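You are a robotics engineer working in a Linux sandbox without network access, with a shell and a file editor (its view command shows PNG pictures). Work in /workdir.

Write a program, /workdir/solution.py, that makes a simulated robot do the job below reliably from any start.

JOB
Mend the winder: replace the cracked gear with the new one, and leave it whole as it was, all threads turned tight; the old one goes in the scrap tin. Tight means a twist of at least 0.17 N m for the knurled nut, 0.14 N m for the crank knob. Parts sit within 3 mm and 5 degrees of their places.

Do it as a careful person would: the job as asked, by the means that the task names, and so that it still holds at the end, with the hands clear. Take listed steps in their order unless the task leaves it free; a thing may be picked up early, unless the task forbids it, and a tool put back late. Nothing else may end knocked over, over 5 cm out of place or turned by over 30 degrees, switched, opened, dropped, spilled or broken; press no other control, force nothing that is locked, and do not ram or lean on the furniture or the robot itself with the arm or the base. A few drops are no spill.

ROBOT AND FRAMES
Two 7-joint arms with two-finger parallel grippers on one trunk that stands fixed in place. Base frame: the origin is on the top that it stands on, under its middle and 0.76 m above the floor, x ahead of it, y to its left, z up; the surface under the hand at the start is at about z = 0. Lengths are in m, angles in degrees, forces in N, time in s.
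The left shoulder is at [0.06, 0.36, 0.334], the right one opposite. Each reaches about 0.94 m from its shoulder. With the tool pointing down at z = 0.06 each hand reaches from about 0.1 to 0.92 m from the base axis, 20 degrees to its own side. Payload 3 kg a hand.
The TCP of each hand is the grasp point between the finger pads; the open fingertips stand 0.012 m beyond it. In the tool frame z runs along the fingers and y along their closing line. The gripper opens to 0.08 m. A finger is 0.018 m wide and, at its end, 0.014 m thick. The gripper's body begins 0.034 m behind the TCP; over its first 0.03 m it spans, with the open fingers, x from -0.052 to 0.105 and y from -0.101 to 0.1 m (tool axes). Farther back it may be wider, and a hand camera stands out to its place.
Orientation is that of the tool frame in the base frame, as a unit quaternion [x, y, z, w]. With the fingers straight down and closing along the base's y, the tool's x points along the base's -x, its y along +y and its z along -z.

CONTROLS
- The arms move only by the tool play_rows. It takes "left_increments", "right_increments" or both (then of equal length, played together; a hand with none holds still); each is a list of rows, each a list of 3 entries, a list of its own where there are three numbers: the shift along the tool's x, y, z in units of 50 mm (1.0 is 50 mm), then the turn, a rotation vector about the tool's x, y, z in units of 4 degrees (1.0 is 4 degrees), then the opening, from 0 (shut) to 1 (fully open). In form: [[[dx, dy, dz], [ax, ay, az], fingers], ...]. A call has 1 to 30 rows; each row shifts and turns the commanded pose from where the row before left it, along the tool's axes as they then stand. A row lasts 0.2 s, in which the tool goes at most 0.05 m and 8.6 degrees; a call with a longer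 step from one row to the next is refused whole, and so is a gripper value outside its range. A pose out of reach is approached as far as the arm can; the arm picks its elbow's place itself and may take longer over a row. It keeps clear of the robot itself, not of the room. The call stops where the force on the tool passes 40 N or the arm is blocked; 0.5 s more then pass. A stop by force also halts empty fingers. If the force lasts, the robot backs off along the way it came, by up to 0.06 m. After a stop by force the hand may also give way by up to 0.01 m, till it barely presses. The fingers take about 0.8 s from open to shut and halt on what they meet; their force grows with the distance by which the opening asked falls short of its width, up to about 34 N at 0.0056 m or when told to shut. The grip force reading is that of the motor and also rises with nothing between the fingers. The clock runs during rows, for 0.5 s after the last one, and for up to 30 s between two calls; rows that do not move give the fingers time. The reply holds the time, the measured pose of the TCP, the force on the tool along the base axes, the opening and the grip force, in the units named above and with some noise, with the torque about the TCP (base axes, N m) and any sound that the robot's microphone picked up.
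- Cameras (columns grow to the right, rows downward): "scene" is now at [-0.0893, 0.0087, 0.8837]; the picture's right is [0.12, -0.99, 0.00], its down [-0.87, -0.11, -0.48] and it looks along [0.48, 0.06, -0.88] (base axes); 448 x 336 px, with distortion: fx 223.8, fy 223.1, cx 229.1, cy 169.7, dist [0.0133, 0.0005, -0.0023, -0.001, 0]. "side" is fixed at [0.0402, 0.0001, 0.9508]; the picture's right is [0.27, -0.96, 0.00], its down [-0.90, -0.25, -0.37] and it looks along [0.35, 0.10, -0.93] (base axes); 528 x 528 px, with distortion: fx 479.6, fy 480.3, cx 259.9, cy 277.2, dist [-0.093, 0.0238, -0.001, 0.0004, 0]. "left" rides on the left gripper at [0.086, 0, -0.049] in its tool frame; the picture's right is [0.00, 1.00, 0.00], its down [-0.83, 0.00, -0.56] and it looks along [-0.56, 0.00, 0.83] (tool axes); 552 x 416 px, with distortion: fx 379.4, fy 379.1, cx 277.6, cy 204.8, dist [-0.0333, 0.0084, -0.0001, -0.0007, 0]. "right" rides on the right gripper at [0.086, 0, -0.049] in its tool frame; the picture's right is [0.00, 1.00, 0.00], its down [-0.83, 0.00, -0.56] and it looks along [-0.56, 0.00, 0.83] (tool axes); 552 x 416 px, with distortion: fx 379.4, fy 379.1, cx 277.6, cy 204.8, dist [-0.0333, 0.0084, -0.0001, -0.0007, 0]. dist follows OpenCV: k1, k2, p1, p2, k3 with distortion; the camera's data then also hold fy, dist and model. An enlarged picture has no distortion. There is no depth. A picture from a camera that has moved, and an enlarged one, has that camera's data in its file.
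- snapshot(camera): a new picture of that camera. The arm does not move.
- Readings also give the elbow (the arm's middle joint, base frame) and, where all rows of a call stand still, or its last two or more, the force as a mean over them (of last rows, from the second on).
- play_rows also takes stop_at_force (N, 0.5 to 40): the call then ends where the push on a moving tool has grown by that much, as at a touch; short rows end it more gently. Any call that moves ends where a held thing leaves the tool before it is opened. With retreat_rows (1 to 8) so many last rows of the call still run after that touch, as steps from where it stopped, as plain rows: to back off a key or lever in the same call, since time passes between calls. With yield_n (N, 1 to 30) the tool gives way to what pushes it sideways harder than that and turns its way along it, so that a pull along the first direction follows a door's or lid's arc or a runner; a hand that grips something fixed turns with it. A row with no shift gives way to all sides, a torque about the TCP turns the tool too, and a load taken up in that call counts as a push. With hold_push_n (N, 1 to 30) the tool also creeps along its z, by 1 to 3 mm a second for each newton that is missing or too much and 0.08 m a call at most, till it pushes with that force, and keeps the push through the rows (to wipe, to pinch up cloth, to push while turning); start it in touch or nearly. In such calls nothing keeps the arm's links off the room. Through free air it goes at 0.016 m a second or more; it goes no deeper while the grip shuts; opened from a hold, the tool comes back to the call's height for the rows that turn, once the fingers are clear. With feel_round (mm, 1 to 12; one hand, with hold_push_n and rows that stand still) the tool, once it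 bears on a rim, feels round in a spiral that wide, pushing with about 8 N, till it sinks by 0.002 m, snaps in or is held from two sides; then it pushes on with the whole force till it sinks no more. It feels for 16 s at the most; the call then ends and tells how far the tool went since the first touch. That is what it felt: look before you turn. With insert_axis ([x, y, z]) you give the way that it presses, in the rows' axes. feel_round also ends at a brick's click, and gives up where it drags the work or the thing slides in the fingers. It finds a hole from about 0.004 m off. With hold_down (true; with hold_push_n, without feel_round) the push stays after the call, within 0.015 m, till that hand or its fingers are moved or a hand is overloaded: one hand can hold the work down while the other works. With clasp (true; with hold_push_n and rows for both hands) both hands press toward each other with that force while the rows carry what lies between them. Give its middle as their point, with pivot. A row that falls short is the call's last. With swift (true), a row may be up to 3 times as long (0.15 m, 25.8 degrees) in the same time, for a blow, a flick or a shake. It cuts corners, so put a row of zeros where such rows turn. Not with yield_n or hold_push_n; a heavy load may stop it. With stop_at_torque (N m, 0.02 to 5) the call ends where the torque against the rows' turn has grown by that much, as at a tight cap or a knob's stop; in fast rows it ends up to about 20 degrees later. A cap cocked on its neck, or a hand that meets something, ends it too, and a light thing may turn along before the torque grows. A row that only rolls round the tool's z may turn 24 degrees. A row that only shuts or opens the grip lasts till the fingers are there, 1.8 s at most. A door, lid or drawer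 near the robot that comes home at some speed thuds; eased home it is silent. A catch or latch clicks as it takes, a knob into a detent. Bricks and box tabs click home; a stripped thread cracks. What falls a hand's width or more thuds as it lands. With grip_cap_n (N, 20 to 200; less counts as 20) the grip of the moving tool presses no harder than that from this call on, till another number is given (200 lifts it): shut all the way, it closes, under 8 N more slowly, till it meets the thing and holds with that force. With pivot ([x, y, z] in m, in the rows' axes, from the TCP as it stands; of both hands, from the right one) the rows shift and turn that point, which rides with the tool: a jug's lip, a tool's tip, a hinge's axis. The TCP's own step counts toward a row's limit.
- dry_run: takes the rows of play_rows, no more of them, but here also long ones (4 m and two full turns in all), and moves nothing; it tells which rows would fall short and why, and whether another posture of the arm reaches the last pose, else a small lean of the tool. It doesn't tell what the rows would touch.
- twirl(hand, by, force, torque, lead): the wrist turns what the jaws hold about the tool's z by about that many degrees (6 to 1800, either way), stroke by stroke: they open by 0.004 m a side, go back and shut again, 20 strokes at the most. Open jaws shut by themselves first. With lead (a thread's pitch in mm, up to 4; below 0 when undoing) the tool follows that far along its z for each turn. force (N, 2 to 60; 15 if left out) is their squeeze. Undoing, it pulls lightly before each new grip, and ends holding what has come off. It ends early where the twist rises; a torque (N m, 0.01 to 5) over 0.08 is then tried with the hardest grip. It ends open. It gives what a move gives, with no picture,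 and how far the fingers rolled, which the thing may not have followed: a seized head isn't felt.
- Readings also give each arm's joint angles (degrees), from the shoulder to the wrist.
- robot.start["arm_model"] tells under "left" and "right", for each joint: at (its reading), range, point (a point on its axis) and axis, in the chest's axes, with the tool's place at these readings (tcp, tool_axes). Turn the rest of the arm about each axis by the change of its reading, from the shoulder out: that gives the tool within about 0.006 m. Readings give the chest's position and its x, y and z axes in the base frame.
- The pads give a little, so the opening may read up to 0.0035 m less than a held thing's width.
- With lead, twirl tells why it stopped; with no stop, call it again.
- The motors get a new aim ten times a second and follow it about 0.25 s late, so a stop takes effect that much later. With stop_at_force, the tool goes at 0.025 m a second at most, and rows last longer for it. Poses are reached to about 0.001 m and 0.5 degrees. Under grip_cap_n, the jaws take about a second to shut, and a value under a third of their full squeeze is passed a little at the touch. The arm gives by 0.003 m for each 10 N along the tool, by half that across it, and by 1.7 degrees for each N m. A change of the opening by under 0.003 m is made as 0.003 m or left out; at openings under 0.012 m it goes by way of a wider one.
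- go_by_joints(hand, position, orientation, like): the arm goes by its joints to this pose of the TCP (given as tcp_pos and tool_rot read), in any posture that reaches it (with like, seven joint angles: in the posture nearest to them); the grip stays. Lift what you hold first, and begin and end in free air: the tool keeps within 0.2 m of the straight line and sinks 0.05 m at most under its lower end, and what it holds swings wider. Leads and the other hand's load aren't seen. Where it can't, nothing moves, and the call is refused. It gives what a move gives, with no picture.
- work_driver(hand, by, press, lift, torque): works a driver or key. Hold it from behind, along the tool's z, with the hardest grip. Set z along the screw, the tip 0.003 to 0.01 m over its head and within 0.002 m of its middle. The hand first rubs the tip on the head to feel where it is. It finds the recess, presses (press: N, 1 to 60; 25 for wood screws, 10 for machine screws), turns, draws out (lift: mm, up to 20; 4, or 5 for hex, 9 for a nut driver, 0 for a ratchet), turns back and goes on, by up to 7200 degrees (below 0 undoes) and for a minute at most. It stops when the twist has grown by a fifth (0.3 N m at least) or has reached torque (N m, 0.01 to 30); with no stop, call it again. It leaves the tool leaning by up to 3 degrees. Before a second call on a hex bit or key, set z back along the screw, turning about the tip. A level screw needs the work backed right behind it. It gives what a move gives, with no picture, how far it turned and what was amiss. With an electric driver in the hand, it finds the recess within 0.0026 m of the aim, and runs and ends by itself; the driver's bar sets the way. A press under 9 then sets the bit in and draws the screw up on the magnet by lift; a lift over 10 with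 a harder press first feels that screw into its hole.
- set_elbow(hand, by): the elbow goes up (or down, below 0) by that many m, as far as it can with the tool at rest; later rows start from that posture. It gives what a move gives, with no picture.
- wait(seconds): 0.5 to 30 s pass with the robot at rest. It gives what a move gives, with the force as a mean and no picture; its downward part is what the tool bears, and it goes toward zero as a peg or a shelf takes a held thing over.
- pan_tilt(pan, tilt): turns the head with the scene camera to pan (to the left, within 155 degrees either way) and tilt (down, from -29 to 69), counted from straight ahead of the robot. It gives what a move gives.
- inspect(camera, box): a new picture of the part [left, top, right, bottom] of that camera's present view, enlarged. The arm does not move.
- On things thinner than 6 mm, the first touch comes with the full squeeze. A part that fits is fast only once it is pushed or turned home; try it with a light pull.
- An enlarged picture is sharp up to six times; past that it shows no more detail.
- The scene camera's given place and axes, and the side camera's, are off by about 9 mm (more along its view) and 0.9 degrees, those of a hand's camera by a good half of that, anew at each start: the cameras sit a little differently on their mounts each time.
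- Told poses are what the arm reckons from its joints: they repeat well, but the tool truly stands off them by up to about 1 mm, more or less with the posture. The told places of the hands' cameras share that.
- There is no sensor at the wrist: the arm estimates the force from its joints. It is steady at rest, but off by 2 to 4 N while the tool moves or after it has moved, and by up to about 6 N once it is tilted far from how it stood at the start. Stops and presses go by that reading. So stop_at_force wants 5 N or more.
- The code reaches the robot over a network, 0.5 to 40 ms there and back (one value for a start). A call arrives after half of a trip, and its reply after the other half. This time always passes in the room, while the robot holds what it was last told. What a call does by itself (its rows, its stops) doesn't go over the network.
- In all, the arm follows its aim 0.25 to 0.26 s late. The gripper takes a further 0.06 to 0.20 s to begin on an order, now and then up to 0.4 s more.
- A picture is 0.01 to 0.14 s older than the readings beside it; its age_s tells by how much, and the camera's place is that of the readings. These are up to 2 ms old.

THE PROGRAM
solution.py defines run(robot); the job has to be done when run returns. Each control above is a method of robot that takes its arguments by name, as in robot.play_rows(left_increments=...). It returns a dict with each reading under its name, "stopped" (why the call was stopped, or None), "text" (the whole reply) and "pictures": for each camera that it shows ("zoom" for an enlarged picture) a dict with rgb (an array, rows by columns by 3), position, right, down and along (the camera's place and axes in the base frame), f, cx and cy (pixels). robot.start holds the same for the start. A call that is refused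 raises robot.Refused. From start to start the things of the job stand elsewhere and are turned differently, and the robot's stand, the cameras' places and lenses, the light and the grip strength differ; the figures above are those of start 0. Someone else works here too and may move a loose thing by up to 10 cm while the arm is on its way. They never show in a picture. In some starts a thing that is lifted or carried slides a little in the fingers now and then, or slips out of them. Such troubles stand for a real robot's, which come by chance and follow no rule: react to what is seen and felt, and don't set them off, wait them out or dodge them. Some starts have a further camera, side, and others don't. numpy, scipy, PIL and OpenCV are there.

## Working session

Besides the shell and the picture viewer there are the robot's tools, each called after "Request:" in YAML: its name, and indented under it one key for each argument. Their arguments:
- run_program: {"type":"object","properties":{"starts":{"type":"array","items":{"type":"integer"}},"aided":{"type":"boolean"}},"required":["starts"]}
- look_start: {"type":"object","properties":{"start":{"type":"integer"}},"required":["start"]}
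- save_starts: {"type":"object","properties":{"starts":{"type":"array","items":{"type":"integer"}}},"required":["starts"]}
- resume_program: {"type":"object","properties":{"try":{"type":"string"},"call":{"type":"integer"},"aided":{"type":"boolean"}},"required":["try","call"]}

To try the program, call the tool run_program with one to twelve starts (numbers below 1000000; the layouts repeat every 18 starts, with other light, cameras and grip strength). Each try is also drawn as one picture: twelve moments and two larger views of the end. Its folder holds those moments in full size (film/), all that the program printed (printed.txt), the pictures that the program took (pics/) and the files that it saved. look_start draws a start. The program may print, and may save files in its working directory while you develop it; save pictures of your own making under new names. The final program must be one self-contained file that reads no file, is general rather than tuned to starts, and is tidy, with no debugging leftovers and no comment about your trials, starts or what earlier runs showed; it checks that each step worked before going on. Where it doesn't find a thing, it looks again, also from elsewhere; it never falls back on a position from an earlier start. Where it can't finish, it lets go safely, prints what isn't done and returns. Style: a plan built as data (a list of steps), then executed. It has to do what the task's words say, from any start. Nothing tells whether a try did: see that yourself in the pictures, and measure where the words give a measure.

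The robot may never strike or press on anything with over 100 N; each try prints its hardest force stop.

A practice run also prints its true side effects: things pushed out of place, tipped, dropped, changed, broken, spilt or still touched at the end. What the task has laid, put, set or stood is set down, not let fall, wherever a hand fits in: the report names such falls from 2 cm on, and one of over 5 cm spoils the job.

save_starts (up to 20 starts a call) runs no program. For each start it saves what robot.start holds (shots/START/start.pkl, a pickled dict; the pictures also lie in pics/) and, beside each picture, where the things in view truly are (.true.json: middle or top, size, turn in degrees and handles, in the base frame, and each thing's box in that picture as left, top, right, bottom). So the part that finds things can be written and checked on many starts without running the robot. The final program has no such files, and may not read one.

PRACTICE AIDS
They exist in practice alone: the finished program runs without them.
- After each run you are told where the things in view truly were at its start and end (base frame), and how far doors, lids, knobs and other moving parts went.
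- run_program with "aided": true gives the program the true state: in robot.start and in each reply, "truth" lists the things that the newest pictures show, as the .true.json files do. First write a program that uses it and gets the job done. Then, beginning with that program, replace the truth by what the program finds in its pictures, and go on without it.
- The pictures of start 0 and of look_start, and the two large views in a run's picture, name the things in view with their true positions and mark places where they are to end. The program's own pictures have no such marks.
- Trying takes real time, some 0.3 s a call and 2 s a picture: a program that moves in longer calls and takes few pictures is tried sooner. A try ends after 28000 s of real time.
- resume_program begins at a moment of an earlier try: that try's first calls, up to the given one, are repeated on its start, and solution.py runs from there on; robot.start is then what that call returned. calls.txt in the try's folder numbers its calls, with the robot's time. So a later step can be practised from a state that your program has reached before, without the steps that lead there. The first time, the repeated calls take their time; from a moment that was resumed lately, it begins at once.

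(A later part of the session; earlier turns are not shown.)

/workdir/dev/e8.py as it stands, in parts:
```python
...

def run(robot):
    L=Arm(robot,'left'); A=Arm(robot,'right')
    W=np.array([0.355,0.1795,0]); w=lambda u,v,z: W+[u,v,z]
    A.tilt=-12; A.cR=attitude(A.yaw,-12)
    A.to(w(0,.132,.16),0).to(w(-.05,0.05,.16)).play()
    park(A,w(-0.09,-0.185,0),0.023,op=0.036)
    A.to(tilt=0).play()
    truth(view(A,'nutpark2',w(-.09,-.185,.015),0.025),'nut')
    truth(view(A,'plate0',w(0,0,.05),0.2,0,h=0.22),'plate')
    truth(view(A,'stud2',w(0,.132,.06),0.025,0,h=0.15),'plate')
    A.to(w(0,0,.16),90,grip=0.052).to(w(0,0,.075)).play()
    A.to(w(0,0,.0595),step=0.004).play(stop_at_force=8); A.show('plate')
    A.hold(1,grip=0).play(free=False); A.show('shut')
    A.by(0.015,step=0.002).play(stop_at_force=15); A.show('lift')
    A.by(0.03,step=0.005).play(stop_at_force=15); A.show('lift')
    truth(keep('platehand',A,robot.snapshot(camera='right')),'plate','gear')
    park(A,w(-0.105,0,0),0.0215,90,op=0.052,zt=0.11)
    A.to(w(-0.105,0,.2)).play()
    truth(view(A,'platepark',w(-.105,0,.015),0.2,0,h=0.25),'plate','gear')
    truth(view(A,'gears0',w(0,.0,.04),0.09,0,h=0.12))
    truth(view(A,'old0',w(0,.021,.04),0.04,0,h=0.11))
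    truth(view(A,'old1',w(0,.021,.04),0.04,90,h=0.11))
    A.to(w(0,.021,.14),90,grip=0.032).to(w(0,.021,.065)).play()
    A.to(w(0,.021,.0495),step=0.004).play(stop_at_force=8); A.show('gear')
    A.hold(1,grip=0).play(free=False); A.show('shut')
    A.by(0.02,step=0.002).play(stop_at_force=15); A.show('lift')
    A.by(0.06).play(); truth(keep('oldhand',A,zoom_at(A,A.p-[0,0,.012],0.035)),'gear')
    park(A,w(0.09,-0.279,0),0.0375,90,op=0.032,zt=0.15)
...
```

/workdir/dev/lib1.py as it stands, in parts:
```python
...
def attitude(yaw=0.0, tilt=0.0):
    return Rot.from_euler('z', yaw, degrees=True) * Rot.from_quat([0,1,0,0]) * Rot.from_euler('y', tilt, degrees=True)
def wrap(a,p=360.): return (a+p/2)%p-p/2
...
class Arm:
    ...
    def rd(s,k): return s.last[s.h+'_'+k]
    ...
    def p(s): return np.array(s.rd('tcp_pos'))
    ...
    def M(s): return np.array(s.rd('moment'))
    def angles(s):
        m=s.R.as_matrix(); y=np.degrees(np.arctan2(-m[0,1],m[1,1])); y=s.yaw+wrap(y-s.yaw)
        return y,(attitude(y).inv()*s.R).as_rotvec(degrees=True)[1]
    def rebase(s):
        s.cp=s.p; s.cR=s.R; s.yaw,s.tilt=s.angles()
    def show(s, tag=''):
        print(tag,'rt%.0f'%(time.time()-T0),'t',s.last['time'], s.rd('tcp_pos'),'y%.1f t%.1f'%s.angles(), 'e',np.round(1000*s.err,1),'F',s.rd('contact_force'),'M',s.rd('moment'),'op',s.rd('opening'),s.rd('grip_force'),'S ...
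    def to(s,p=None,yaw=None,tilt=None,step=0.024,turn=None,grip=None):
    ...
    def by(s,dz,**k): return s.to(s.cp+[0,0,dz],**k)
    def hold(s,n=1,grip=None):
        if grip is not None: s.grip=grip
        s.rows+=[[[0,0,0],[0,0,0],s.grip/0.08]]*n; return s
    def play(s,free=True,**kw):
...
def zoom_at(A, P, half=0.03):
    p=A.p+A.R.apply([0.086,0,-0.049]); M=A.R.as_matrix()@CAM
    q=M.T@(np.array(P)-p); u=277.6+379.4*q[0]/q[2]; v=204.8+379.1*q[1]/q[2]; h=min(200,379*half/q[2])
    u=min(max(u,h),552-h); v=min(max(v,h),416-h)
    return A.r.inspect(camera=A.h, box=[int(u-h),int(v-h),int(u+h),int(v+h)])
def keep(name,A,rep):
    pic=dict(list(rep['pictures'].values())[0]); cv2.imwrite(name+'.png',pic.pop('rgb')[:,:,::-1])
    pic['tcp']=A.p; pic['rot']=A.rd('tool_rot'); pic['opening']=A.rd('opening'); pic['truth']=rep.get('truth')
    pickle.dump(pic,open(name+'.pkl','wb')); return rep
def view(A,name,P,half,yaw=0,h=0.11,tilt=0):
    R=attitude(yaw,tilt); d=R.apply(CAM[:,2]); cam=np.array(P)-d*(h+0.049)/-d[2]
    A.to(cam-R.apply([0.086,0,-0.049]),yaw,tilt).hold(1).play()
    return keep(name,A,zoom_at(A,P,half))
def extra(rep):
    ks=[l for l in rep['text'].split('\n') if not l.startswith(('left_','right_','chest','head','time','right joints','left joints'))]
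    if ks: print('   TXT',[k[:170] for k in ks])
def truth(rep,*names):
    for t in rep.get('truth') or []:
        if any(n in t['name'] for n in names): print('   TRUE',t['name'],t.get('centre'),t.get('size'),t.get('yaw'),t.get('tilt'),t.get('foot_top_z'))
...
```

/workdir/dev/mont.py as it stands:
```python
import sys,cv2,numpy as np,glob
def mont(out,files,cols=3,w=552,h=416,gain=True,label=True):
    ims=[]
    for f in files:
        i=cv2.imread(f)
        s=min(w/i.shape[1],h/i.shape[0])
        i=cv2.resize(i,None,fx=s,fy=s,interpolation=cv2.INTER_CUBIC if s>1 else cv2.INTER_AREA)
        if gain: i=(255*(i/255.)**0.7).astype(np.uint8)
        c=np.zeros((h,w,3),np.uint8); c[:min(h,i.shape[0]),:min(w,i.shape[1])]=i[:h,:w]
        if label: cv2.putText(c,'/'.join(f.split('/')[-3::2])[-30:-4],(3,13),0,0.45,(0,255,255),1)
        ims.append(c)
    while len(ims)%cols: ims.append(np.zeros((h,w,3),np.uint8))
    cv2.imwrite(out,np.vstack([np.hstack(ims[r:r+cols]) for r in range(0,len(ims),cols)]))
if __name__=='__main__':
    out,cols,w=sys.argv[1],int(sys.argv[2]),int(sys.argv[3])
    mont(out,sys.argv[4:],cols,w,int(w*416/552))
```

View /workdir/v/a.png

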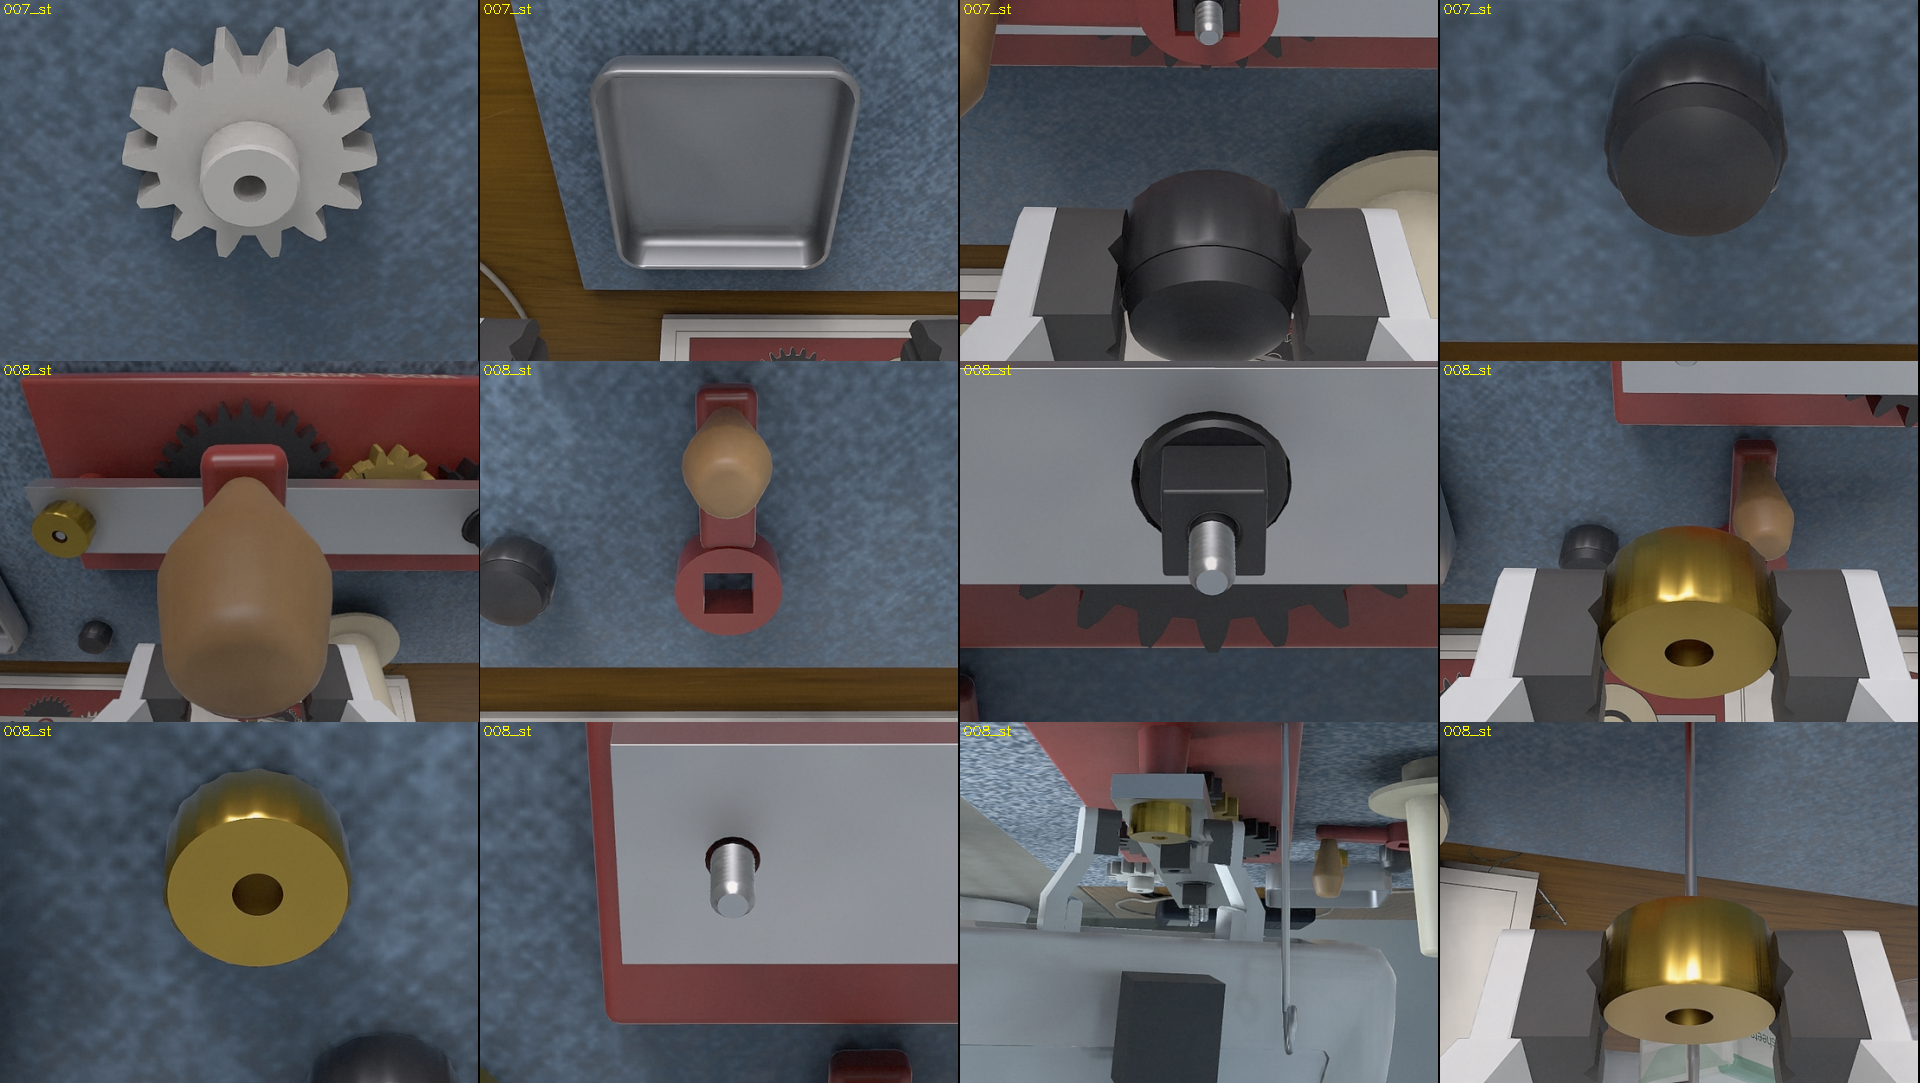

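```bash
cd /workdir; python3 - <<'E'
e=open('/workdir/dev/e8.py').read()
head=e[:e.index('def run')]
body=e[e.index("    truth(view(A,'gears0'"):]
open('/workdir/dev/e9.py','w').write(head+'''
def run(robot):
    L=Arm(robot,'left'); A=Arm(robot,'right')
    W=np.array([0.355,0.1795,0]); w=lambda u,v,z: W+[u,v,z]
    A.to(w(-.03,0,.25),0).play()
    truth(view(A,'platepark',w(-.105,0,.015),0.2,0,h=0.25,tilt=34),'plate','gear')
    A.to(w(-.03,0,.2),0,0).play()
'''+body+'''
    A.hold(1,grip=0.032).by(0.1).play()
    truth(view(A,'new2',w(0,.021,.04),0.04,0,h=0.11),'gear')
    A.to(w(-.104,0,.13),90,grip=0.052).to(w(-.104,0,.035)).to(w(-.104,0,.0215),step=0.004).hold(1,grip=0).play(free=False); A.show('plate')
    A.to(w(-.104,0,.11)).to(w(0,0,.11)).hold(1).play(); truth(keep('platehand2',A,robot.snapshot(camera='right')),'plate')
    keep('platehand3',A,zoom_at(A,A.p+[0,-.04,-0.004],0.03))
    A.to(w(0,0,.088),step=0.005).play(); A.show('over')
    A.by(-0.034,step=0.002).play(stop_at_force=7); A.show('plate in')
    truth(keep('platein',A,robot.snapshot(camera='right')),'plate')
    A.hold(1,grip=0.052).by(0.08).play()
    P=w(.089,-.1895,0)
    A.to(P+[0,0,.14],0,grip=0.03).to(P+[0,0,.035]).to(P+[0,0,.022],step=0.004).hold(1,grip=0).play(free=False); A.show('nut')
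    A.to(P+[0,0,.12]).to(w(0,-.132,.12),240).to(w(0,-.132,.088),step=0.006).hold(1).play(); A.show('over'); truth(keep('nutover',A,robot.snapshot(camera='right')),'nut')
    A.by(-0.016,step=0.002).play(stop_at_force=5); A.show('nut on')
    z=A.p[2]; c=w(0,-.132,0)
    for k in range(8):
        z-=0.00067
        A.hold(1,grip=0).to(c+[0,0,z-0.001],0,turn=24).play(free=False,grip_cap_n=20); A.show('on %d'%k)
        if k==1: A.by(0.004).hold(1).play(free=False); A.show('pull'); A.by(-0.004)
        A.hold(1,grip=0.034).to(c+[0,0,z],240,turn=24).play()
    truth(keep('nutdown',A,zoom_at(A,A.p,0.025)),'nut')
    for k in range(6):
        A.hold(1,grip=0).to(c+[0,0,A.p[2]-0.0006],0,turn=8).play(free=False,stop_at_torque=0.12); A.show('tight %d'%k); extra(A.last)
        if A.last['stopped']: break
        A.hold(1,grip=0.034).to(yaw=240,turn=24).play()
    A.rebase(); A.tilt=0; A.cR=attitude(A.yaw)
    A.hold(3).play(free=False); A.show('held')
    A.hold(3,grip=0.034).play(free=False); A.show('released'); truth(keep('nuttight',A,zoom_at(A,A.p,0.025)),'nut')
    A.to(yaw=150).hold(1).play(); A.to(yaw=120,turn=4).hold(3).play(); A.show('free')
    A.hold(3,grip=0).play(free=False); A.show('shut20')
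    for k in range(6):
        A.to(yaw=A.yaw-1).hold(3).play(free=False); A.show('step'); extra(A.last)
    A.to(yaw=A.yaw-20,turn=4).hold(3).play(free=False); A.show('slip20'); extra(A.last); truth(keep('nuttight2',A,zoom_at(A,A.p,0.025)),'nut','base')
    A.hold(3,grip=0.034).play(free=False); A.show('released')
    A.hold(3,grip=0).play(free=False,grip_cap_n=200); A.show('shut34')
    for k in range(3):
        A.to(yaw=A.yaw-10,turn=4).hold(3).play(free=False); A.show('slip34'); extra(A.last)
    truth(keep('nuttight3',A,zoom_at(A,A.p,0.025)),'nut','base')
    A.hold(3,grip=0.034).play(free=False); A.show('released')
''')
E
cat dev/lib1.py dev/e9.py > solution.py
```

```text
(no output)
```

Request:
resume_program:
  try: "009_start0"
  call: 169
  aided: true

```text
start 0: the program crashed; ended at 504 s after 74 calls; force stops 0; side effects: none; picture: runs/010_start0/film.png
truly, at the start (base frame, m): large gear middle [0.355, 0.13, 0.047], turned -90.0 degrees; new gear middle [0.295, -0.07, 0.018], turned -90.0 degrees; bridge plate middle [0.355, 0.18, 0.051], turned -90.0 degrees; crank middle [0.355, 0.105, 0.081], turned -90.0 degrees; winding cone middle [0.355, 0.244, 0.105], turned -90.0 degrees; knurled nut middle [0.355, 0.312, 0.062], turned -90.0 degrees; knurled nut middle [0.355, 0.048, 0.062], turned -90.0 degrees; crank knob middle [0.355, 0.13, 0.08], turned -90.0 degrees; cracked gear middle [0.355, 0.201, 0.034], turned -90.0 degrees; scrap tin top [0.445, -0.095, 0.012], turned -90.0 degrees; clip jaw middle [0.838, 0.113, 0.346], turned to 1.9 degrees (shut -18.0, open 28.0); steel clip middle [0.847, 0.123, 0.338], turned -92.0 degrees; bottle cap middle [0.659, 0.555, 0.185], turned -78.0 degrees; winder leaflet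 middle [0.659, 0.078, 0.133], turned -90.0 degrees; phone charger middle [0.81, -0.154, 0.126], turned -90.0 degrees; aerial cable end middle [0.831, 0.217, 0.363]
truly, at the end (base frame, m): large gear middle [0.355, 0.13, 0.047], turned -90.0 degrees; small gear middle [0.355, 0.244, 0.047], turned -90.0 degrees; new gear middle [0.356, 0.201, 0.034], turned -90.0 degrees; bridge plate middle [0.356, 0.18, 0.051], turned -90.0 degrees; crank middle [0.466, 0.075, 0.032], turned -180.0 degrees; winding cone middle [0.49, 0.21, 0.056], turned -90.0 degrees; knurled nut middle [0.267, -0.005, 0.014], turned -50.0 degrees; knurled nut middle [0.355, 0.048, 0.063], turned -6.0 degrees; crank knob middle [0.49, 0.01, 0.018], turned -105.0 degrees; cracked gear middle [0.444, -0.099, 0.022], turned -83.0 degrees; winder base middle [0.355, 0.18, 0.068], turned -90.0 degrees; work board middle [0.375, 0.18, 0.004], turned -90.0 degrees; scrap tin middle [0.446, -0.099, 0.019], turned -90.0 degrees; handwritten list middle [0.395, 0.677, 0.0], its own corners [[0.267, 0.691, 0.0], [0.338, 0.562, 0.0], [0.522, 0.662, 0.0], [0.451, 0.792, 0.0]], 100% lying open; blue door tag middle [0.571, 0.694, 0.004], turned to -0.0 degrees (shut -35.0, open 35.0); bottle cap middle [0.659, 0.555, 0.185], turned -78.0 degrees
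truly, parts that move: clip jaw turns from -18 (shut) to 28 (open) degrees: 1.9 at the start, 1.9 to 1.9 on the way, 1.9 at the end; blue door tag turns from -35 (shut) to 35 (open) degrees: -0 at the start, -0 to -0 on the way, -0 at the end; door key turns from -35 (shut) to 35 (open) degrees: 0 at the start, 0 to 0 on the way, 0 at the end; bead loop turns from -35 (shut) to 35 (open) degrees: 0 at the start, 0 to 0 on the way, 0 at the end
0.048, 0.063] [0.025, 0.025, 0.012] 14.0 0 [0.057, 0.069]
tight 0 rt304 t 499.1 [0.3549, 0.0476, 0.0731] y-140.2 t0.2 e [-0.1  0.1  0.3] F [0.0, 1.6, 1.0] M [-0.2, -0.02, -0.02] op 0.0238 19.8 STOP
   TXT ['stopped in row 5 (right hand): the torque grew by the amount asked; the commanded pose is now the measured one']
held rt308 t 500.2 [0.3549, 0.0476, 0.0731] y-140.2 t0.2 e [0. 0. 0.] F [0.4, 1.2, 0.9] M [-0.18, 0.0, -0.05] op 0.0238 19.7 
released rt310 t 501.6 [0.3549, 0.0476, 0.0731] y-140.2 t0.2 e [0. 0. 0.] F [0.4, 1.1, 1.0] M [-0.15, 0.02, -0.05] op 0.0339 0.0 
   TRUE knurled nut [0.267, -0.005, 0.014] [0.025, 0.025, 0.012] -50.0 0 [0.008, 0.02]
   TRUE knurled nut [0.355, 0.048, 0.063] [0.025, 0.025, 0.012] -6.0 0 [0.057, 0.069]
SHORT rt312 t 503.5 [0.3554, 0.0469, 0.0732] y311.3 t0.0 e [ 0.5 -0.7  0.1] F [-1.3, 0.8, 1.7] M [-0.27, -0.14, -0.01] op 0.0339 0.0 
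time: 503.5
left_tcp_pos: [0.4001, 0.5799, 0.1605]
left_tool_rot: [0.673, 0.676, -0.213, 0.213]
left_contact_force: [0.1, 1.3, -1.3]
left_moment: [-0.01, -0.1, -0.06]
left_opening: 0.08
left_grip_force: 0.0
left_joint angles: [12.8, 11.2, -55.8, 137.5, 36.3, 68.3, -157.9]
left_elbow: [0.18, 0.403, 0.635]
right_tcp_pos: [0.3554, 0.0469, 0.0732]
right_tool_rot: [0.412, 0.911, 0.001, 0.0]
right_contact_force: [-1.3, 0.8, 1.7]
right_moment: [-0.27, -0.14, -0.01]
right_opening: 0.0339
right_grip_force: 0.0
right_joint angles: [-22.6, 68.6, 75.1, 129.5, -82.0, 65.3, -208.9]
right_elbow: [0.369, -0.4021, 0.4299]
right hand out of reach, approached as far as the arm can: row 5 (row 5: joint 7 at its end (1 is at the shoulder); short by 0.0 m and 5.0 degrees)
right joints allow a turn about the tool's z of: [360.0, 0.0]
chest position: [-0.0, 0.0002, 0.334]
chest axes: [[1.0, 0.0, 0.0], [0.0, 1.0, 0.0], [0.0, 0.0, 1.0]]
head pan, tilt: [7.0, 61.4]
Traceback (most recent call last):
  File "solution.py", line 166, in run
    A.to(yaw=150).hold(1).play(); A.to(yaw=120,turn=4).hold(3).play(); A.show('free')
    ~~~~~~~~~~~~~~~~~~~~~~~~~~^^
  File "solution.py", line 60, in play
    if np.linalg.norm(s.err)>0.006 or off>2: s.show('SHORT'); print(s.last['text']); raise Short()
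                                                                                     ^^^^^^^^^^^^^
<run_path>.Short
```

```bash
cd /workdir; cat runs/010_start0/printed.txt | cut -c1-170 | head -48;  tail -2 runs/010_start0/calls.txt; cd runs; python3 ../dev/mont.py ../v/a.png 4 480 009_start0/platehand.png 010_start0/{platepark,gears0,old1,oldhand,tin1,pin0,platehand3}.png
```

```text
   TRUE large gear [0.355, 0.13, 0.047] [0.097, 0.097, 0.045] -90.0 0 [0.024, 0.069]
   TRUE small gear [0.355, 0.244, 0.047] [0.04, 0.041, 0.045] -90.0 0 [0.024, 0.069]
   TRUE new gear [0.295, -0.07, 0.018] [0.055, 0.054, 0.02] -90.0 0 [0.008, 0.029]
   TRUE bridge plate [0.251, 0.18, 0.013] [0.296, 0.036, 0.01] -90.0 0 [0.008, 0.018]
   TRUE cracked gear [0.355, 0.201, 0.034] [0.055, 0.054, 0.02] -90.0 0 [0.024, 0.045]
gear rt52 t 370.9 [0.3548, 0.2011, 0.0494] y90.0 t0.0 e [-0.2  0.6 -0.1] F [0.9, 0.6, 1.1] M [-0.09, 0.1, 0.14] op 0.0319 0.1 
shut rt54 t 372.0 [0.3548, 0.2012, 0.0495] y90.0 t-0.0 e [-0.1  0.3  0.1] F [1.0, 0.5, 1.4] M [-0.09, 0.07, 0.14] op 0.02 34.7 
lift rt60 t 374.6 [0.3553, 0.2004, 0.069] y89.9 t-0.0 e [ 0.4 -0.5 -0.4] F [0.0, 0.1, 1.5] M [-0.03, -0.02, 0.03] op 0.02 33.9 
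   TRUE large gear [0.355, 0.13, 0.047] [0.097, 0.097, 0.045] -90.0 0 [0.024, 0.069]
   TRUE small gear [0.355, 0.244, 0.047] [0.04, 0.041, 0.045] -90.0 0 [0.024, 0.069]
   TRUE new gear [0.295, -0.07, 0.018] [0.055, 0.054, 0.02] -90.0 0 [0.008, 0.029]
   TRUE cracked gear [0.355, 0.2, 0.114] [0.055, 0.054, 0.02] -90.0 0 [0.104, 0.124]
set rt70 t 381.9 [0.4442, -0.0985, 0.0382] y90.0 t-0.0 e [-0.4  0.5  6.8] F [-0.5, 1.2, 0.4] M [-0.23, -0.1, -0.01] op 0.02 34.0 STOP
   TRUE cracked gear [0.444, -0.099, 0.022] [0.055, 0.054, 0.02] -83.0 0 [0.012, 0.033]
   TRUE new gear [0.295, -0.07, 0.018] [0.055, 0.054, 0.02] -90.0 0 [0.008, 0.029]
gear rt85 t 399.9 [0.2954, -0.0702, 0.0333] y89.9 t-0.1 e [ 0.4 -0.2 -0.2] F [-1.2, -0.8, 1.2] M [0.0, -0.17, 0.05] op 0.0319 0.0 
shut rt87 t 400.8 [0.2954, -0.0702, 0.0333] y89.9 t-0.1 e [ 0.2 -0.1 -0.1] F [-1.3, -0.7, 1.5] M [0.0, -0.18, 0.03] op 0.02 33.7 
   TRUE new gear [0.295, -0.07, 0.109] [0.055, 0.054, 0.02] -90.0 0 [0.099, 0.119]
over rt94 t 405.8 [0.3548, 0.2009, 0.0705] y89.9 t-0.1 e [-0.2  0.4  0.5] F [-0.6, -0.4, 1.9] M [0.22, 0.0, 0.2] op 0.02 34.3 
in rt103 t 409.1 [0.355, 0.201, 0.0492] y89.9 t-0.1 e [0.1 0.3 3.9] F [-0.9, 1.6, 2.9] M [-0.25, -0.06, 0.25] op 0.02 34.3 STOP
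   TRUE large gear [0.355, 0.13, 0.047] [0.097, 0.097, 0.045] -90.0 0 [0.024, 0.069]
   TRUE small gear [0.355, 0.244, 0.047] [0.04, 0.041, 0.045] -90.0 0 [0.024, 0.069]
   TRUE new gear [0.355, 0.201, 0.034] [0.055, 0.054, 0.02] -90.0 0 [0.024, 0.045]
   TRUE cracked gear [0.444, -0.099, 0.022] [0.055, 0.054, 0.02] -83.0 0 [0.012, 0.033]
   TRUE large gear [0.355, 0.13, 0.047] [0.097, 0.097, 0.045] -90.0 0 [0.024, 0.069]
   TRUE small gear [0.355, 0.244, 0.047] [0.04, 0.041, 0.045] -90.0 0 [0.024, 0.069]
   TRUE new gear [0.355, 0.201, 0.034] [0.055, 0.054, 0.02] -90.0 0 [0.024, 0.045]
   TRUE cracked gear [0.444, -0.099, 0.022] [0.055, 0.054, 0.02] -83.0 0 [0.012, 0.033]
plate rt117 t 420.2 [0.2513, 0.1797, 0.0208] y90.0 t-0.2 e [ 0.3  0.2 -0.7] F [-0.3, -0.3, 3.3] M [-0.19, -0.07, 0.01] op 0.0357 34.2 
   TRUE bridge plate [0.356, 0.18, 0.102] [0.296, 0.036, 0.01] -90.0 0 [0.097, 0.107]
over rt123 t 424.2 [0.3555, 0.1797, 0.0874] y90.0 t-0.2 e [ 0.5  0.2 -0.6] F [-2.1, -0.1, -0.4] M [0.0, -0.23, 0.07] op 0.0357 33.9 
plate in rt130 t 428.1 [0.3549, 0.1799, 0.0589] y90.0 t-0.1 e [-0.4  0.3  5.3] F [-0.2, -0.9, 1.3] M [0.16, 0.07, 0.04] op 0.0357 33.9 STOP
   TRUE bridge plate [0.355, 0.18, 0.051] [0.296, 0.036, 0.01] -90.0 0 [0.046, 0.056]
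nut rt139 t 435.3 [0.4439, -0.0096, 0.0218] y-0.2 t0.0 e [-0.1  0.4 -0.2] F [0.1, -0.2, 2.5] M [-0.03, -0.06, 0.13] op 0.0235 34.0 
over rt153 t 444.7 [0.3548, 0.0476, 0.0886] y239.6 t0.1 e [-0.2  0.1  0.6] F [0.1, 1.3, 1.8] M [-0.25, 0.07, 0.22] op 0.0235 33.7 
   TRUE knurled nut [0.266, -0.005, 0.014] [0.025, 0.025, 0.012] -50.0 0 [0.008, 0.02]
   TRUE knurled nut [0.355, 0.047, 0.078] [0.025, 0.025, 0.012] 135.0 0 [0.072, 0.084]
nut on rt158 t 446.5 [0.3549, 0.048, 0.0786] y239.6 t0.1 e [0.  0.4 6.2] F [-0.4, 0.4, 1.0] M [-0.1, -0.02, 0.05] op 0.0235 34.4 STOP
on 0 rt171 t 449.2 [0.3547, 0.0478, 0.0779] y0.5 t-0.3 e [-0.3  0.3  1. ] F [-1.8, 0.8, 5.1] M [-0.23, 0.01, 0.05] op 0.0238 21.7 
on 1 rt187 t 455.5 [0.3555, 0.0478, 0.0771] y-0.6 t-0.1 e [0.5 0.3 0.8] F [-0.9, 3.1, 4.5] M [-0.27, -0.03, 0.02] op 0.0238 20.3 
pull rt190 t 456.4 [0.3554, 0.0478, 0.0772] y-0.7 t-0.1 e [ 0.4  0.3 -3.1] F [4.0, 7.3, -6.8] M [-0.23, -0.06, 0.04] op 0.0238 19.8 
on 2 rt207 t 462.9 [0.3551, 0.0479, 0.0759] y-0.6 t-0.3 e [0.1 0.4 0.3] F [-0.8, 1.7, 4.4] M [-0.05, -0.03, 0.04] op 0.0238 20.2 
on 3 rt224 t 469.1 [0.3557, 0.0477, 0.0754] y-0.3 t-0.2 e [0.7 0.2 0.5] F [0.6, 1.8, 4.2] M [-0.16, -0.21, 0.06] op 0.0238 19.8 
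on 4 rt241 t 475.3 [0.355, 0.0478, 0.0748] y-0.7 t-0.3 e [0.  0.3 0.6] F [-2.6, 0.8, 7.0] M [-0.02, -0.2, 0.02] op 0.0238 19.3 
on 5 rt257 t 481.5 [0.3552, 0.0478, 0.0743] y-0.5 t-0.2 e [0.2 0.3 0.7] F [-1.7, 0.6, 5.7] M [-0.11, 0.02, -0.06] op 0.0238 19.3 
on 6 rt275 t 487.7 [0.3553, 0.0477, 0.0732] y-0.3 t-0.2 e [0.3 0.2 0.3] F [-1.1, 2.4, 2.8] M [-0.19, -0.03, 0.02] op 0.0238 19.4 
on 7 rt292 t 494.1 [0.3553, 0.0478, 0.0731] y-0.3 t0.0 e [0.3 0.3 0.9] F [-2.5, 0.8, 5.0] M [-0.09, -0.15, 0.2] op 0.0238 20.2 
   TRUE knurled nut [0.267, -0.005, 0.014] [0.025, 0.025, 0.012] -50.0 0 [0.008, 0.02]
242 501.6 s inspect
243 503.5 s play_rows
```

View /workdir/v/a.png

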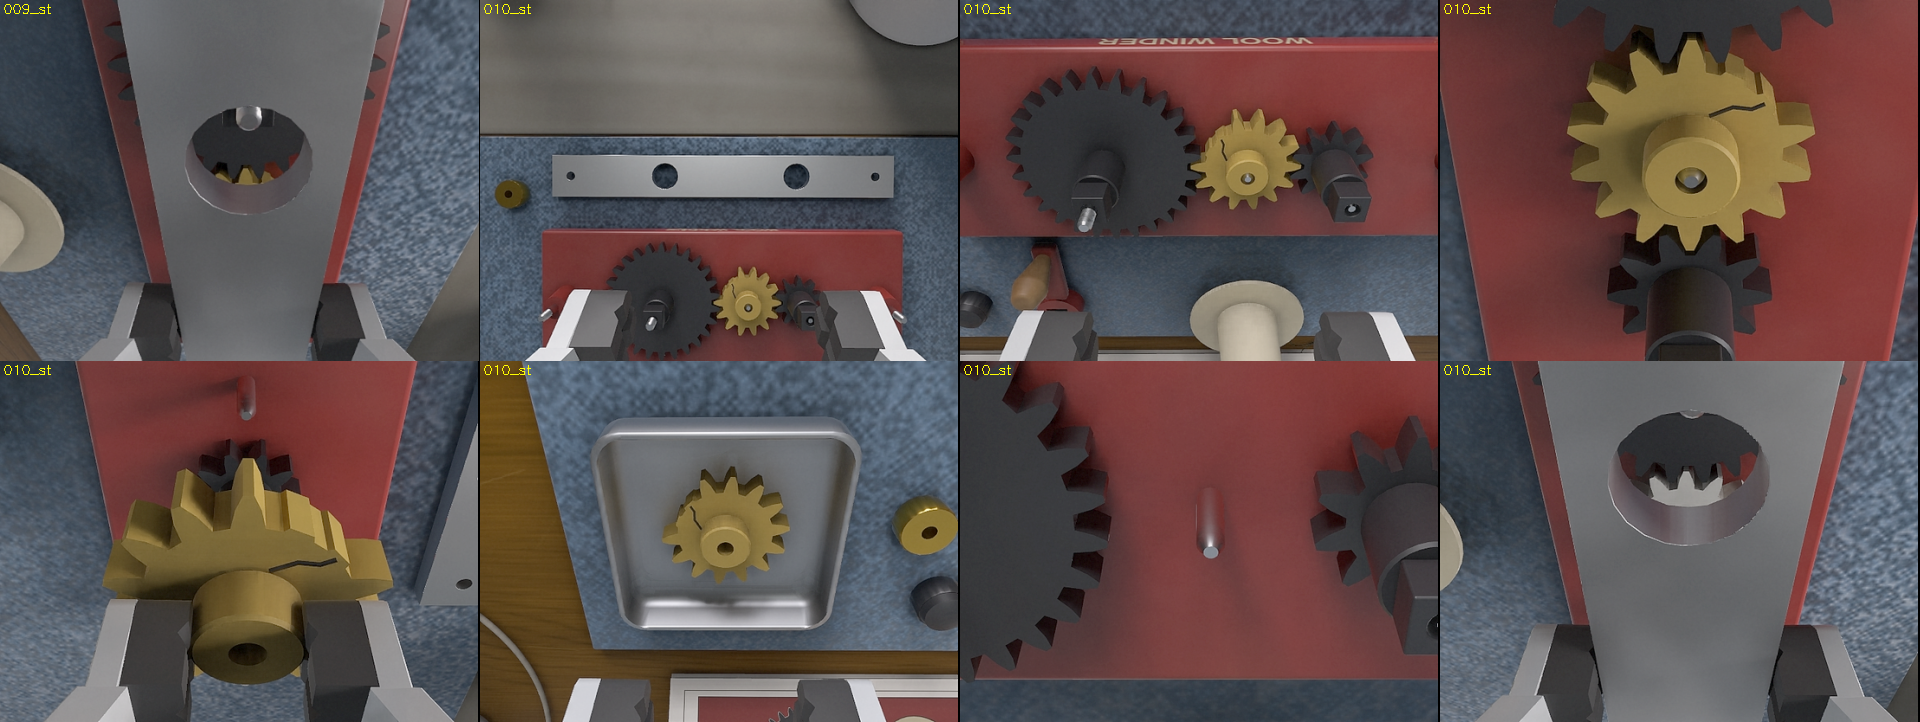

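```bash
cd /workdir
python3 - <<'E'
s=open('/workdir/dev/lib1.py').read()
s=s.replace("y=s.yaw+wrap(y-s.yaw)","j=s.rd('joint angles'); g=(45-j[6]) if s.h=='right' else j[6]-15; y=g+wrap(y-g)")
open('/workdir/dev/lib1.py','w').write(s)
open('/workdir/dev/e10.py','w').write('''
def run(robot):
    A=Arm(robot,'right'); A.show()
    c=np.array([0.3551,0.0478,0]); z=0.0715
    def m(tag): print(tag,'y%.1f'%A.angles()[0],'cmd%.1f'%A.yaw,'Mz',A.M[2],'J7',A.rd('joint angles')[6],'op',A.rd('opening'),A.rd('grip_force'),A.p,A.F,'STOP' if A.last['stopped'] else '',[l for l in A.last['text'].split('\\n') if 'sound' in l or 'heard' in l])
    for s in range(3):
        A.hold(1,grip=0.034).to(c+[0,0,z],200).hold(1).play(); m('open')
        A.hold(1,grip=0).play(free=False,grip_cap_n=20); m('shut')
        hit=False
        for k in range(10):
            A.to(yaw=A.yaw-18,turn=18).hold(2).play(free=False); m('turn')
            if A.M[2]>0.35: hit=True; break
        truth(keep('t%d'%s,A,zoom_at(A,A.p,0.025)),'nut')
        if hit: break
    A.hold(3,grip=0.034).play(free=False); m('released')
    A.to(c+[0,0,z],160).to(yaw=150,turn=5).hold(3).play(); m('free')
    A.hold(3,grip=0).play(free=False); m('shut20')
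    for k in range(6):
        A.to(yaw=A.yaw-1).hold(3).play(free=False); m('step'); extra(A.last)
    A.to(yaw=A.yaw-20,turn=4).hold(3).play(free=False); m('slip20'); extra(A.last); truth(keep('nuttight2',A,zoom_at(A,A.p,0.025)),'nut','base')
    A.hold(3,grip=0.034).play(free=False); m('released')
    A.hold(3,grip=0).play(free=False,grip_cap_n=200); m('shut34')
    for k in range(4):
        A.to(yaw=A.yaw-10,turn=4).hold(3).play(free=False); m('slip34'); extra(A.last)
    truth(keep('nuttight3',A,zoom_at(A,A.p,0.025)),'nut','base')
    A.hold(3,grip=0.034).play(free=False); m('released')
    A.to(yaw=A.yaw+10,turn=5).hold(3).play(); m('free back')
    A.hold(3,grip=0).play(free=False); m('shut')
    for k in range(8):
        A.to(yaw=A.yaw+2).hold(3).play(free=False); m('undo'); extra(A.last)
    truth(keep('nuttight4',A,zoom_at(A,A.p,0.025)),'nut','base')
''')
E
cat dev/lib1.py dev/e10.py > solution.py
```

```text
(no output)
```

Request:
resume_program:
  try: "010_start0"
  call: 242
  aided: true

```text
start 0: the program crashed; ended at 516 s after 6 calls; force stops 0; side effects: ww base is still touched; picture: runs/011_start0/film.png
truly, at the start (base frame, m): large gear middle [0.355, 0.13, 0.047], turned -90.0 degrees; new gear middle [0.295, -0.07, 0.018], turned -90.0 degrees; bridge plate middle [0.355, 0.18, 0.051], turned -90.0 degrees; crank middle [0.355, 0.105, 0.081], turned -90.0 degrees; winding cone middle [0.355, 0.244, 0.105], turned -90.0 degrees; knurled nut middle [0.355, 0.312, 0.062], turned -90.0 degrees; knurled nut middle [0.355, 0.048, 0.062], turned -90.0 degrees; crank knob middle [0.355, 0.13, 0.08], turned -90.0 degrees; cracked gear middle [0.355, 0.201, 0.034], turned -90.0 degrees; scrap tin top [0.445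, -0.095, 0.012], turned -90.0 degrees; clip jaw middle [0.838, 0.113, 0.346], turned to 1.9 degrees (shut -18.0, open 28.0); steel clip middle [0.847, 0.123, 0.338], turned -92.0 degrees; bottle cap middle [0.659, 0.555, 0.185], turned -78.0 degrees; winder leaflet middle [0.659, 0.078, 0.133], turned -90.0 degrees; phone charger middle [0.81, -0.154, 0.126], turned -90.0 degrees; aerial cable end middle [0.831, 0.217, 0.363]
truly, at the end (base frame, m): large gear middle [0.35, 0.131, 0.047], turned -91.0 degrees; small gear middle [0.353, 0.245, 0.047], turned -92.0 degrees; new gear middle [0.352, 0.203, 0.034], turned -92.0 degrees; bridge plate middle [0.35, 0.182, 0.051], turned -92.0 degrees; crank middle [0.466, 0.077, 0.032], turned -180.0 degrees; winding cone middle [0.491, 0.212, 0.056], turned -90.0 degrees; knurled nut middle [0.267, -0.003, 0.014], turned -50.0 degrees; knurled nut middle [0.444, -0.01, 0.014], turned -105.0 degrees; crank knob middle [0.491, 0.012, 0.018], turned -105.0 degrees; cracked gear middle [0.45, -0.105, 0.022], turned -94.0 degrees; winder base middle [0.351, 0.181, 0.068], turned -92.0 degrees; work board middle [0.376, 0.182, 0.004], turned -90.0 degrees; scrap tin middle [0.451, -0.106, 0.019], turned -94.0 degrees; handwritten list middle [0.395, 0.677, 0.0], its own corners [[0.267, 0.691, 0.0], [0.338, 0.562, 0.0], [0.522, 0.662, 0.0], [0.451, 0.792, 0.0]], 100% lying open; blue door tag middle [0.571, 0.694, 0.004], turned to -0.0 degrees (shut -35.0, open 35.0); bottle cap middle [0.659, 0.555, 0.185], turned -78.0 degrees
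truly, parts that move: clip jaw turns from -18 (shut) to 28 (open) degrees: 1.9 at the start, 1.9 to 1.9 on the way, 1.9 at the end; blue door tag turns from -35 (shut) to 35 (open) degrees: -0 at the start, -0 to -0 on the way, -0 at the end; door key turns from -35 (shut) to 35 (open) degrees: 0 at the start, 0 to 0 on the way, 0 at the end
 rt137 t 504.2 [0.4533, -0.024, 0.0364] y30.3 t0.0 e [0. 0. 0.] F [-0.6, 2.6, 0.5] M [-0.28, -0.07, 0.07] op 0.0339 0.2 
open y200.1 cmd200.0 Mz -0.02 J7 -172.2 op 0.0339 0.1 [0.3548 0.0469 0.0723] [ 0.3 -1.6  1.2]  []
shut y200.3 cmd200.0 Mz -0.22 J7 -172.1 op 0.0052 20.3 [0.3543 0.0502 0.0726] [ 0.2  8.9 -0.1]  []
turn y182.2 cmd182.0 Mz 0.07 J7 -156.5 op 0.0055 20.8 [0.3546 0.0476 0.0726] [-2.9  1.1  1.4]  []
turn y164.3 cmd164.0 Mz 0.02 J7 -139.8 op 0.0052 20.3 [0.3552 0.0449 0.0727] [-4.6 -7.   3.2]  []
turn y146.3 cmd146.0 Mz 0.21 J7 -124.7 op 0.0049 19.2 [0.3546 0.042  0.0727] [ -4.1 -13.8   5.9]  []
HALT rt178 t 516.5 [0.3574, 0.0431, 0.0725] y128.0 t-0.1 e [ 2.5 -4.2  0.5] F [-1.4, 0.8, 0.1] M [-0.1, -0.16, 0.16] op 0.0 27.0 STOP
stopped in row 3 (right hand): the held thing left the tool; the commanded pose is now the measured one
Traceback (most recent call last):
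  File "solution.py", line 95, in run
    A.to(yaw=A.yaw-18,turn=18).hold(2).play(free=False); m('turn')
    ~~~~~~~~~~~~~~~~~~~~~~~~~~~~~~~~~~~~~~~^^^^^^^^^^^^
  File "solution.py", line 58, in play
    if 'stop_at_force' not in kw and 'stop_at_torque' not in kw: s.show('HALT'); print(s.last['stopped']); raise Short()
                                                                                                           ^^^^^^^^^^^^^
<run_path>.Short
```

```bash
cd /workdir; cat runs/011_start0/printed.txt | cut -c1-150 | grep -v "0.267" | head -36
```

```text
 rt137 t 504.2 [0.4533, -0.024, 0.0364] y30.3 t0.0 e [0. 0. 0.] F [-0.6, 2.6, 0.5] M [-0.28, -0.07, 0.07] op 0.0339 0.2 
open y200.1 cmd200.0 Mz -0.02 J7 -172.2 op 0.0339 0.1 [0.3548 0.0469 0.0723] [ 0.3 -1.6  1.2]  []
shut y200.3 cmd200.0 Mz -0.22 J7 -172.1 op 0.0052 20.3 [0.3543 0.0502 0.0726] [ 0.2  8.9 -0.1]  []
turn y182.2 cmd182.0 Mz 0.07 J7 -156.5 op 0.0055 20.8 [0.3546 0.0476 0.0726] [-2.9  1.1  1.4]  []
turn y164.3 cmd164.0 Mz 0.02 J7 -139.8 op 0.0052 20.3 [0.3552 0.0449 0.0727] [-4.6 -7.   3.2]  []
turn y146.3 cmd146.0 Mz 0.21 J7 -124.7 op 0.0049 19.2 [0.3546 0.042  0.0727] [ -4.1 -13.8   5.9]  []
HALT rt178 t 516.5 [0.3574, 0.0431, 0.0725] y128.0 t-0.1 e [ 2.5 -4.2  0.5] F [-1.4, 0.8, 0.1] M [-0.1, -0.16, 0.16] op 0.0 27.0 STOP
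stopped in row 3 (right hand): the held thing left the tool; the commanded pose is now the measured one
Traceback (most recent call last):
  File "solution.py", line 95, in run
    A.to(yaw=A.yaw-18,turn=18).hold(2).play(free=False); m('turn')
    ~~~~~~~~~~~~~~~~~~~~~~~~~~~~~~~~~~~~~~~^^^^^^^^^^^^
  File "solution.py", line 58, in play
    if 'stop_at_force' not in kw and 'stop_at_torque' not in kw: s.show('HALT'); print(s.last['stopped']); raise Short()
                                                                                                           ^^^^^^^^^^^^^
<run_path>.Short
```

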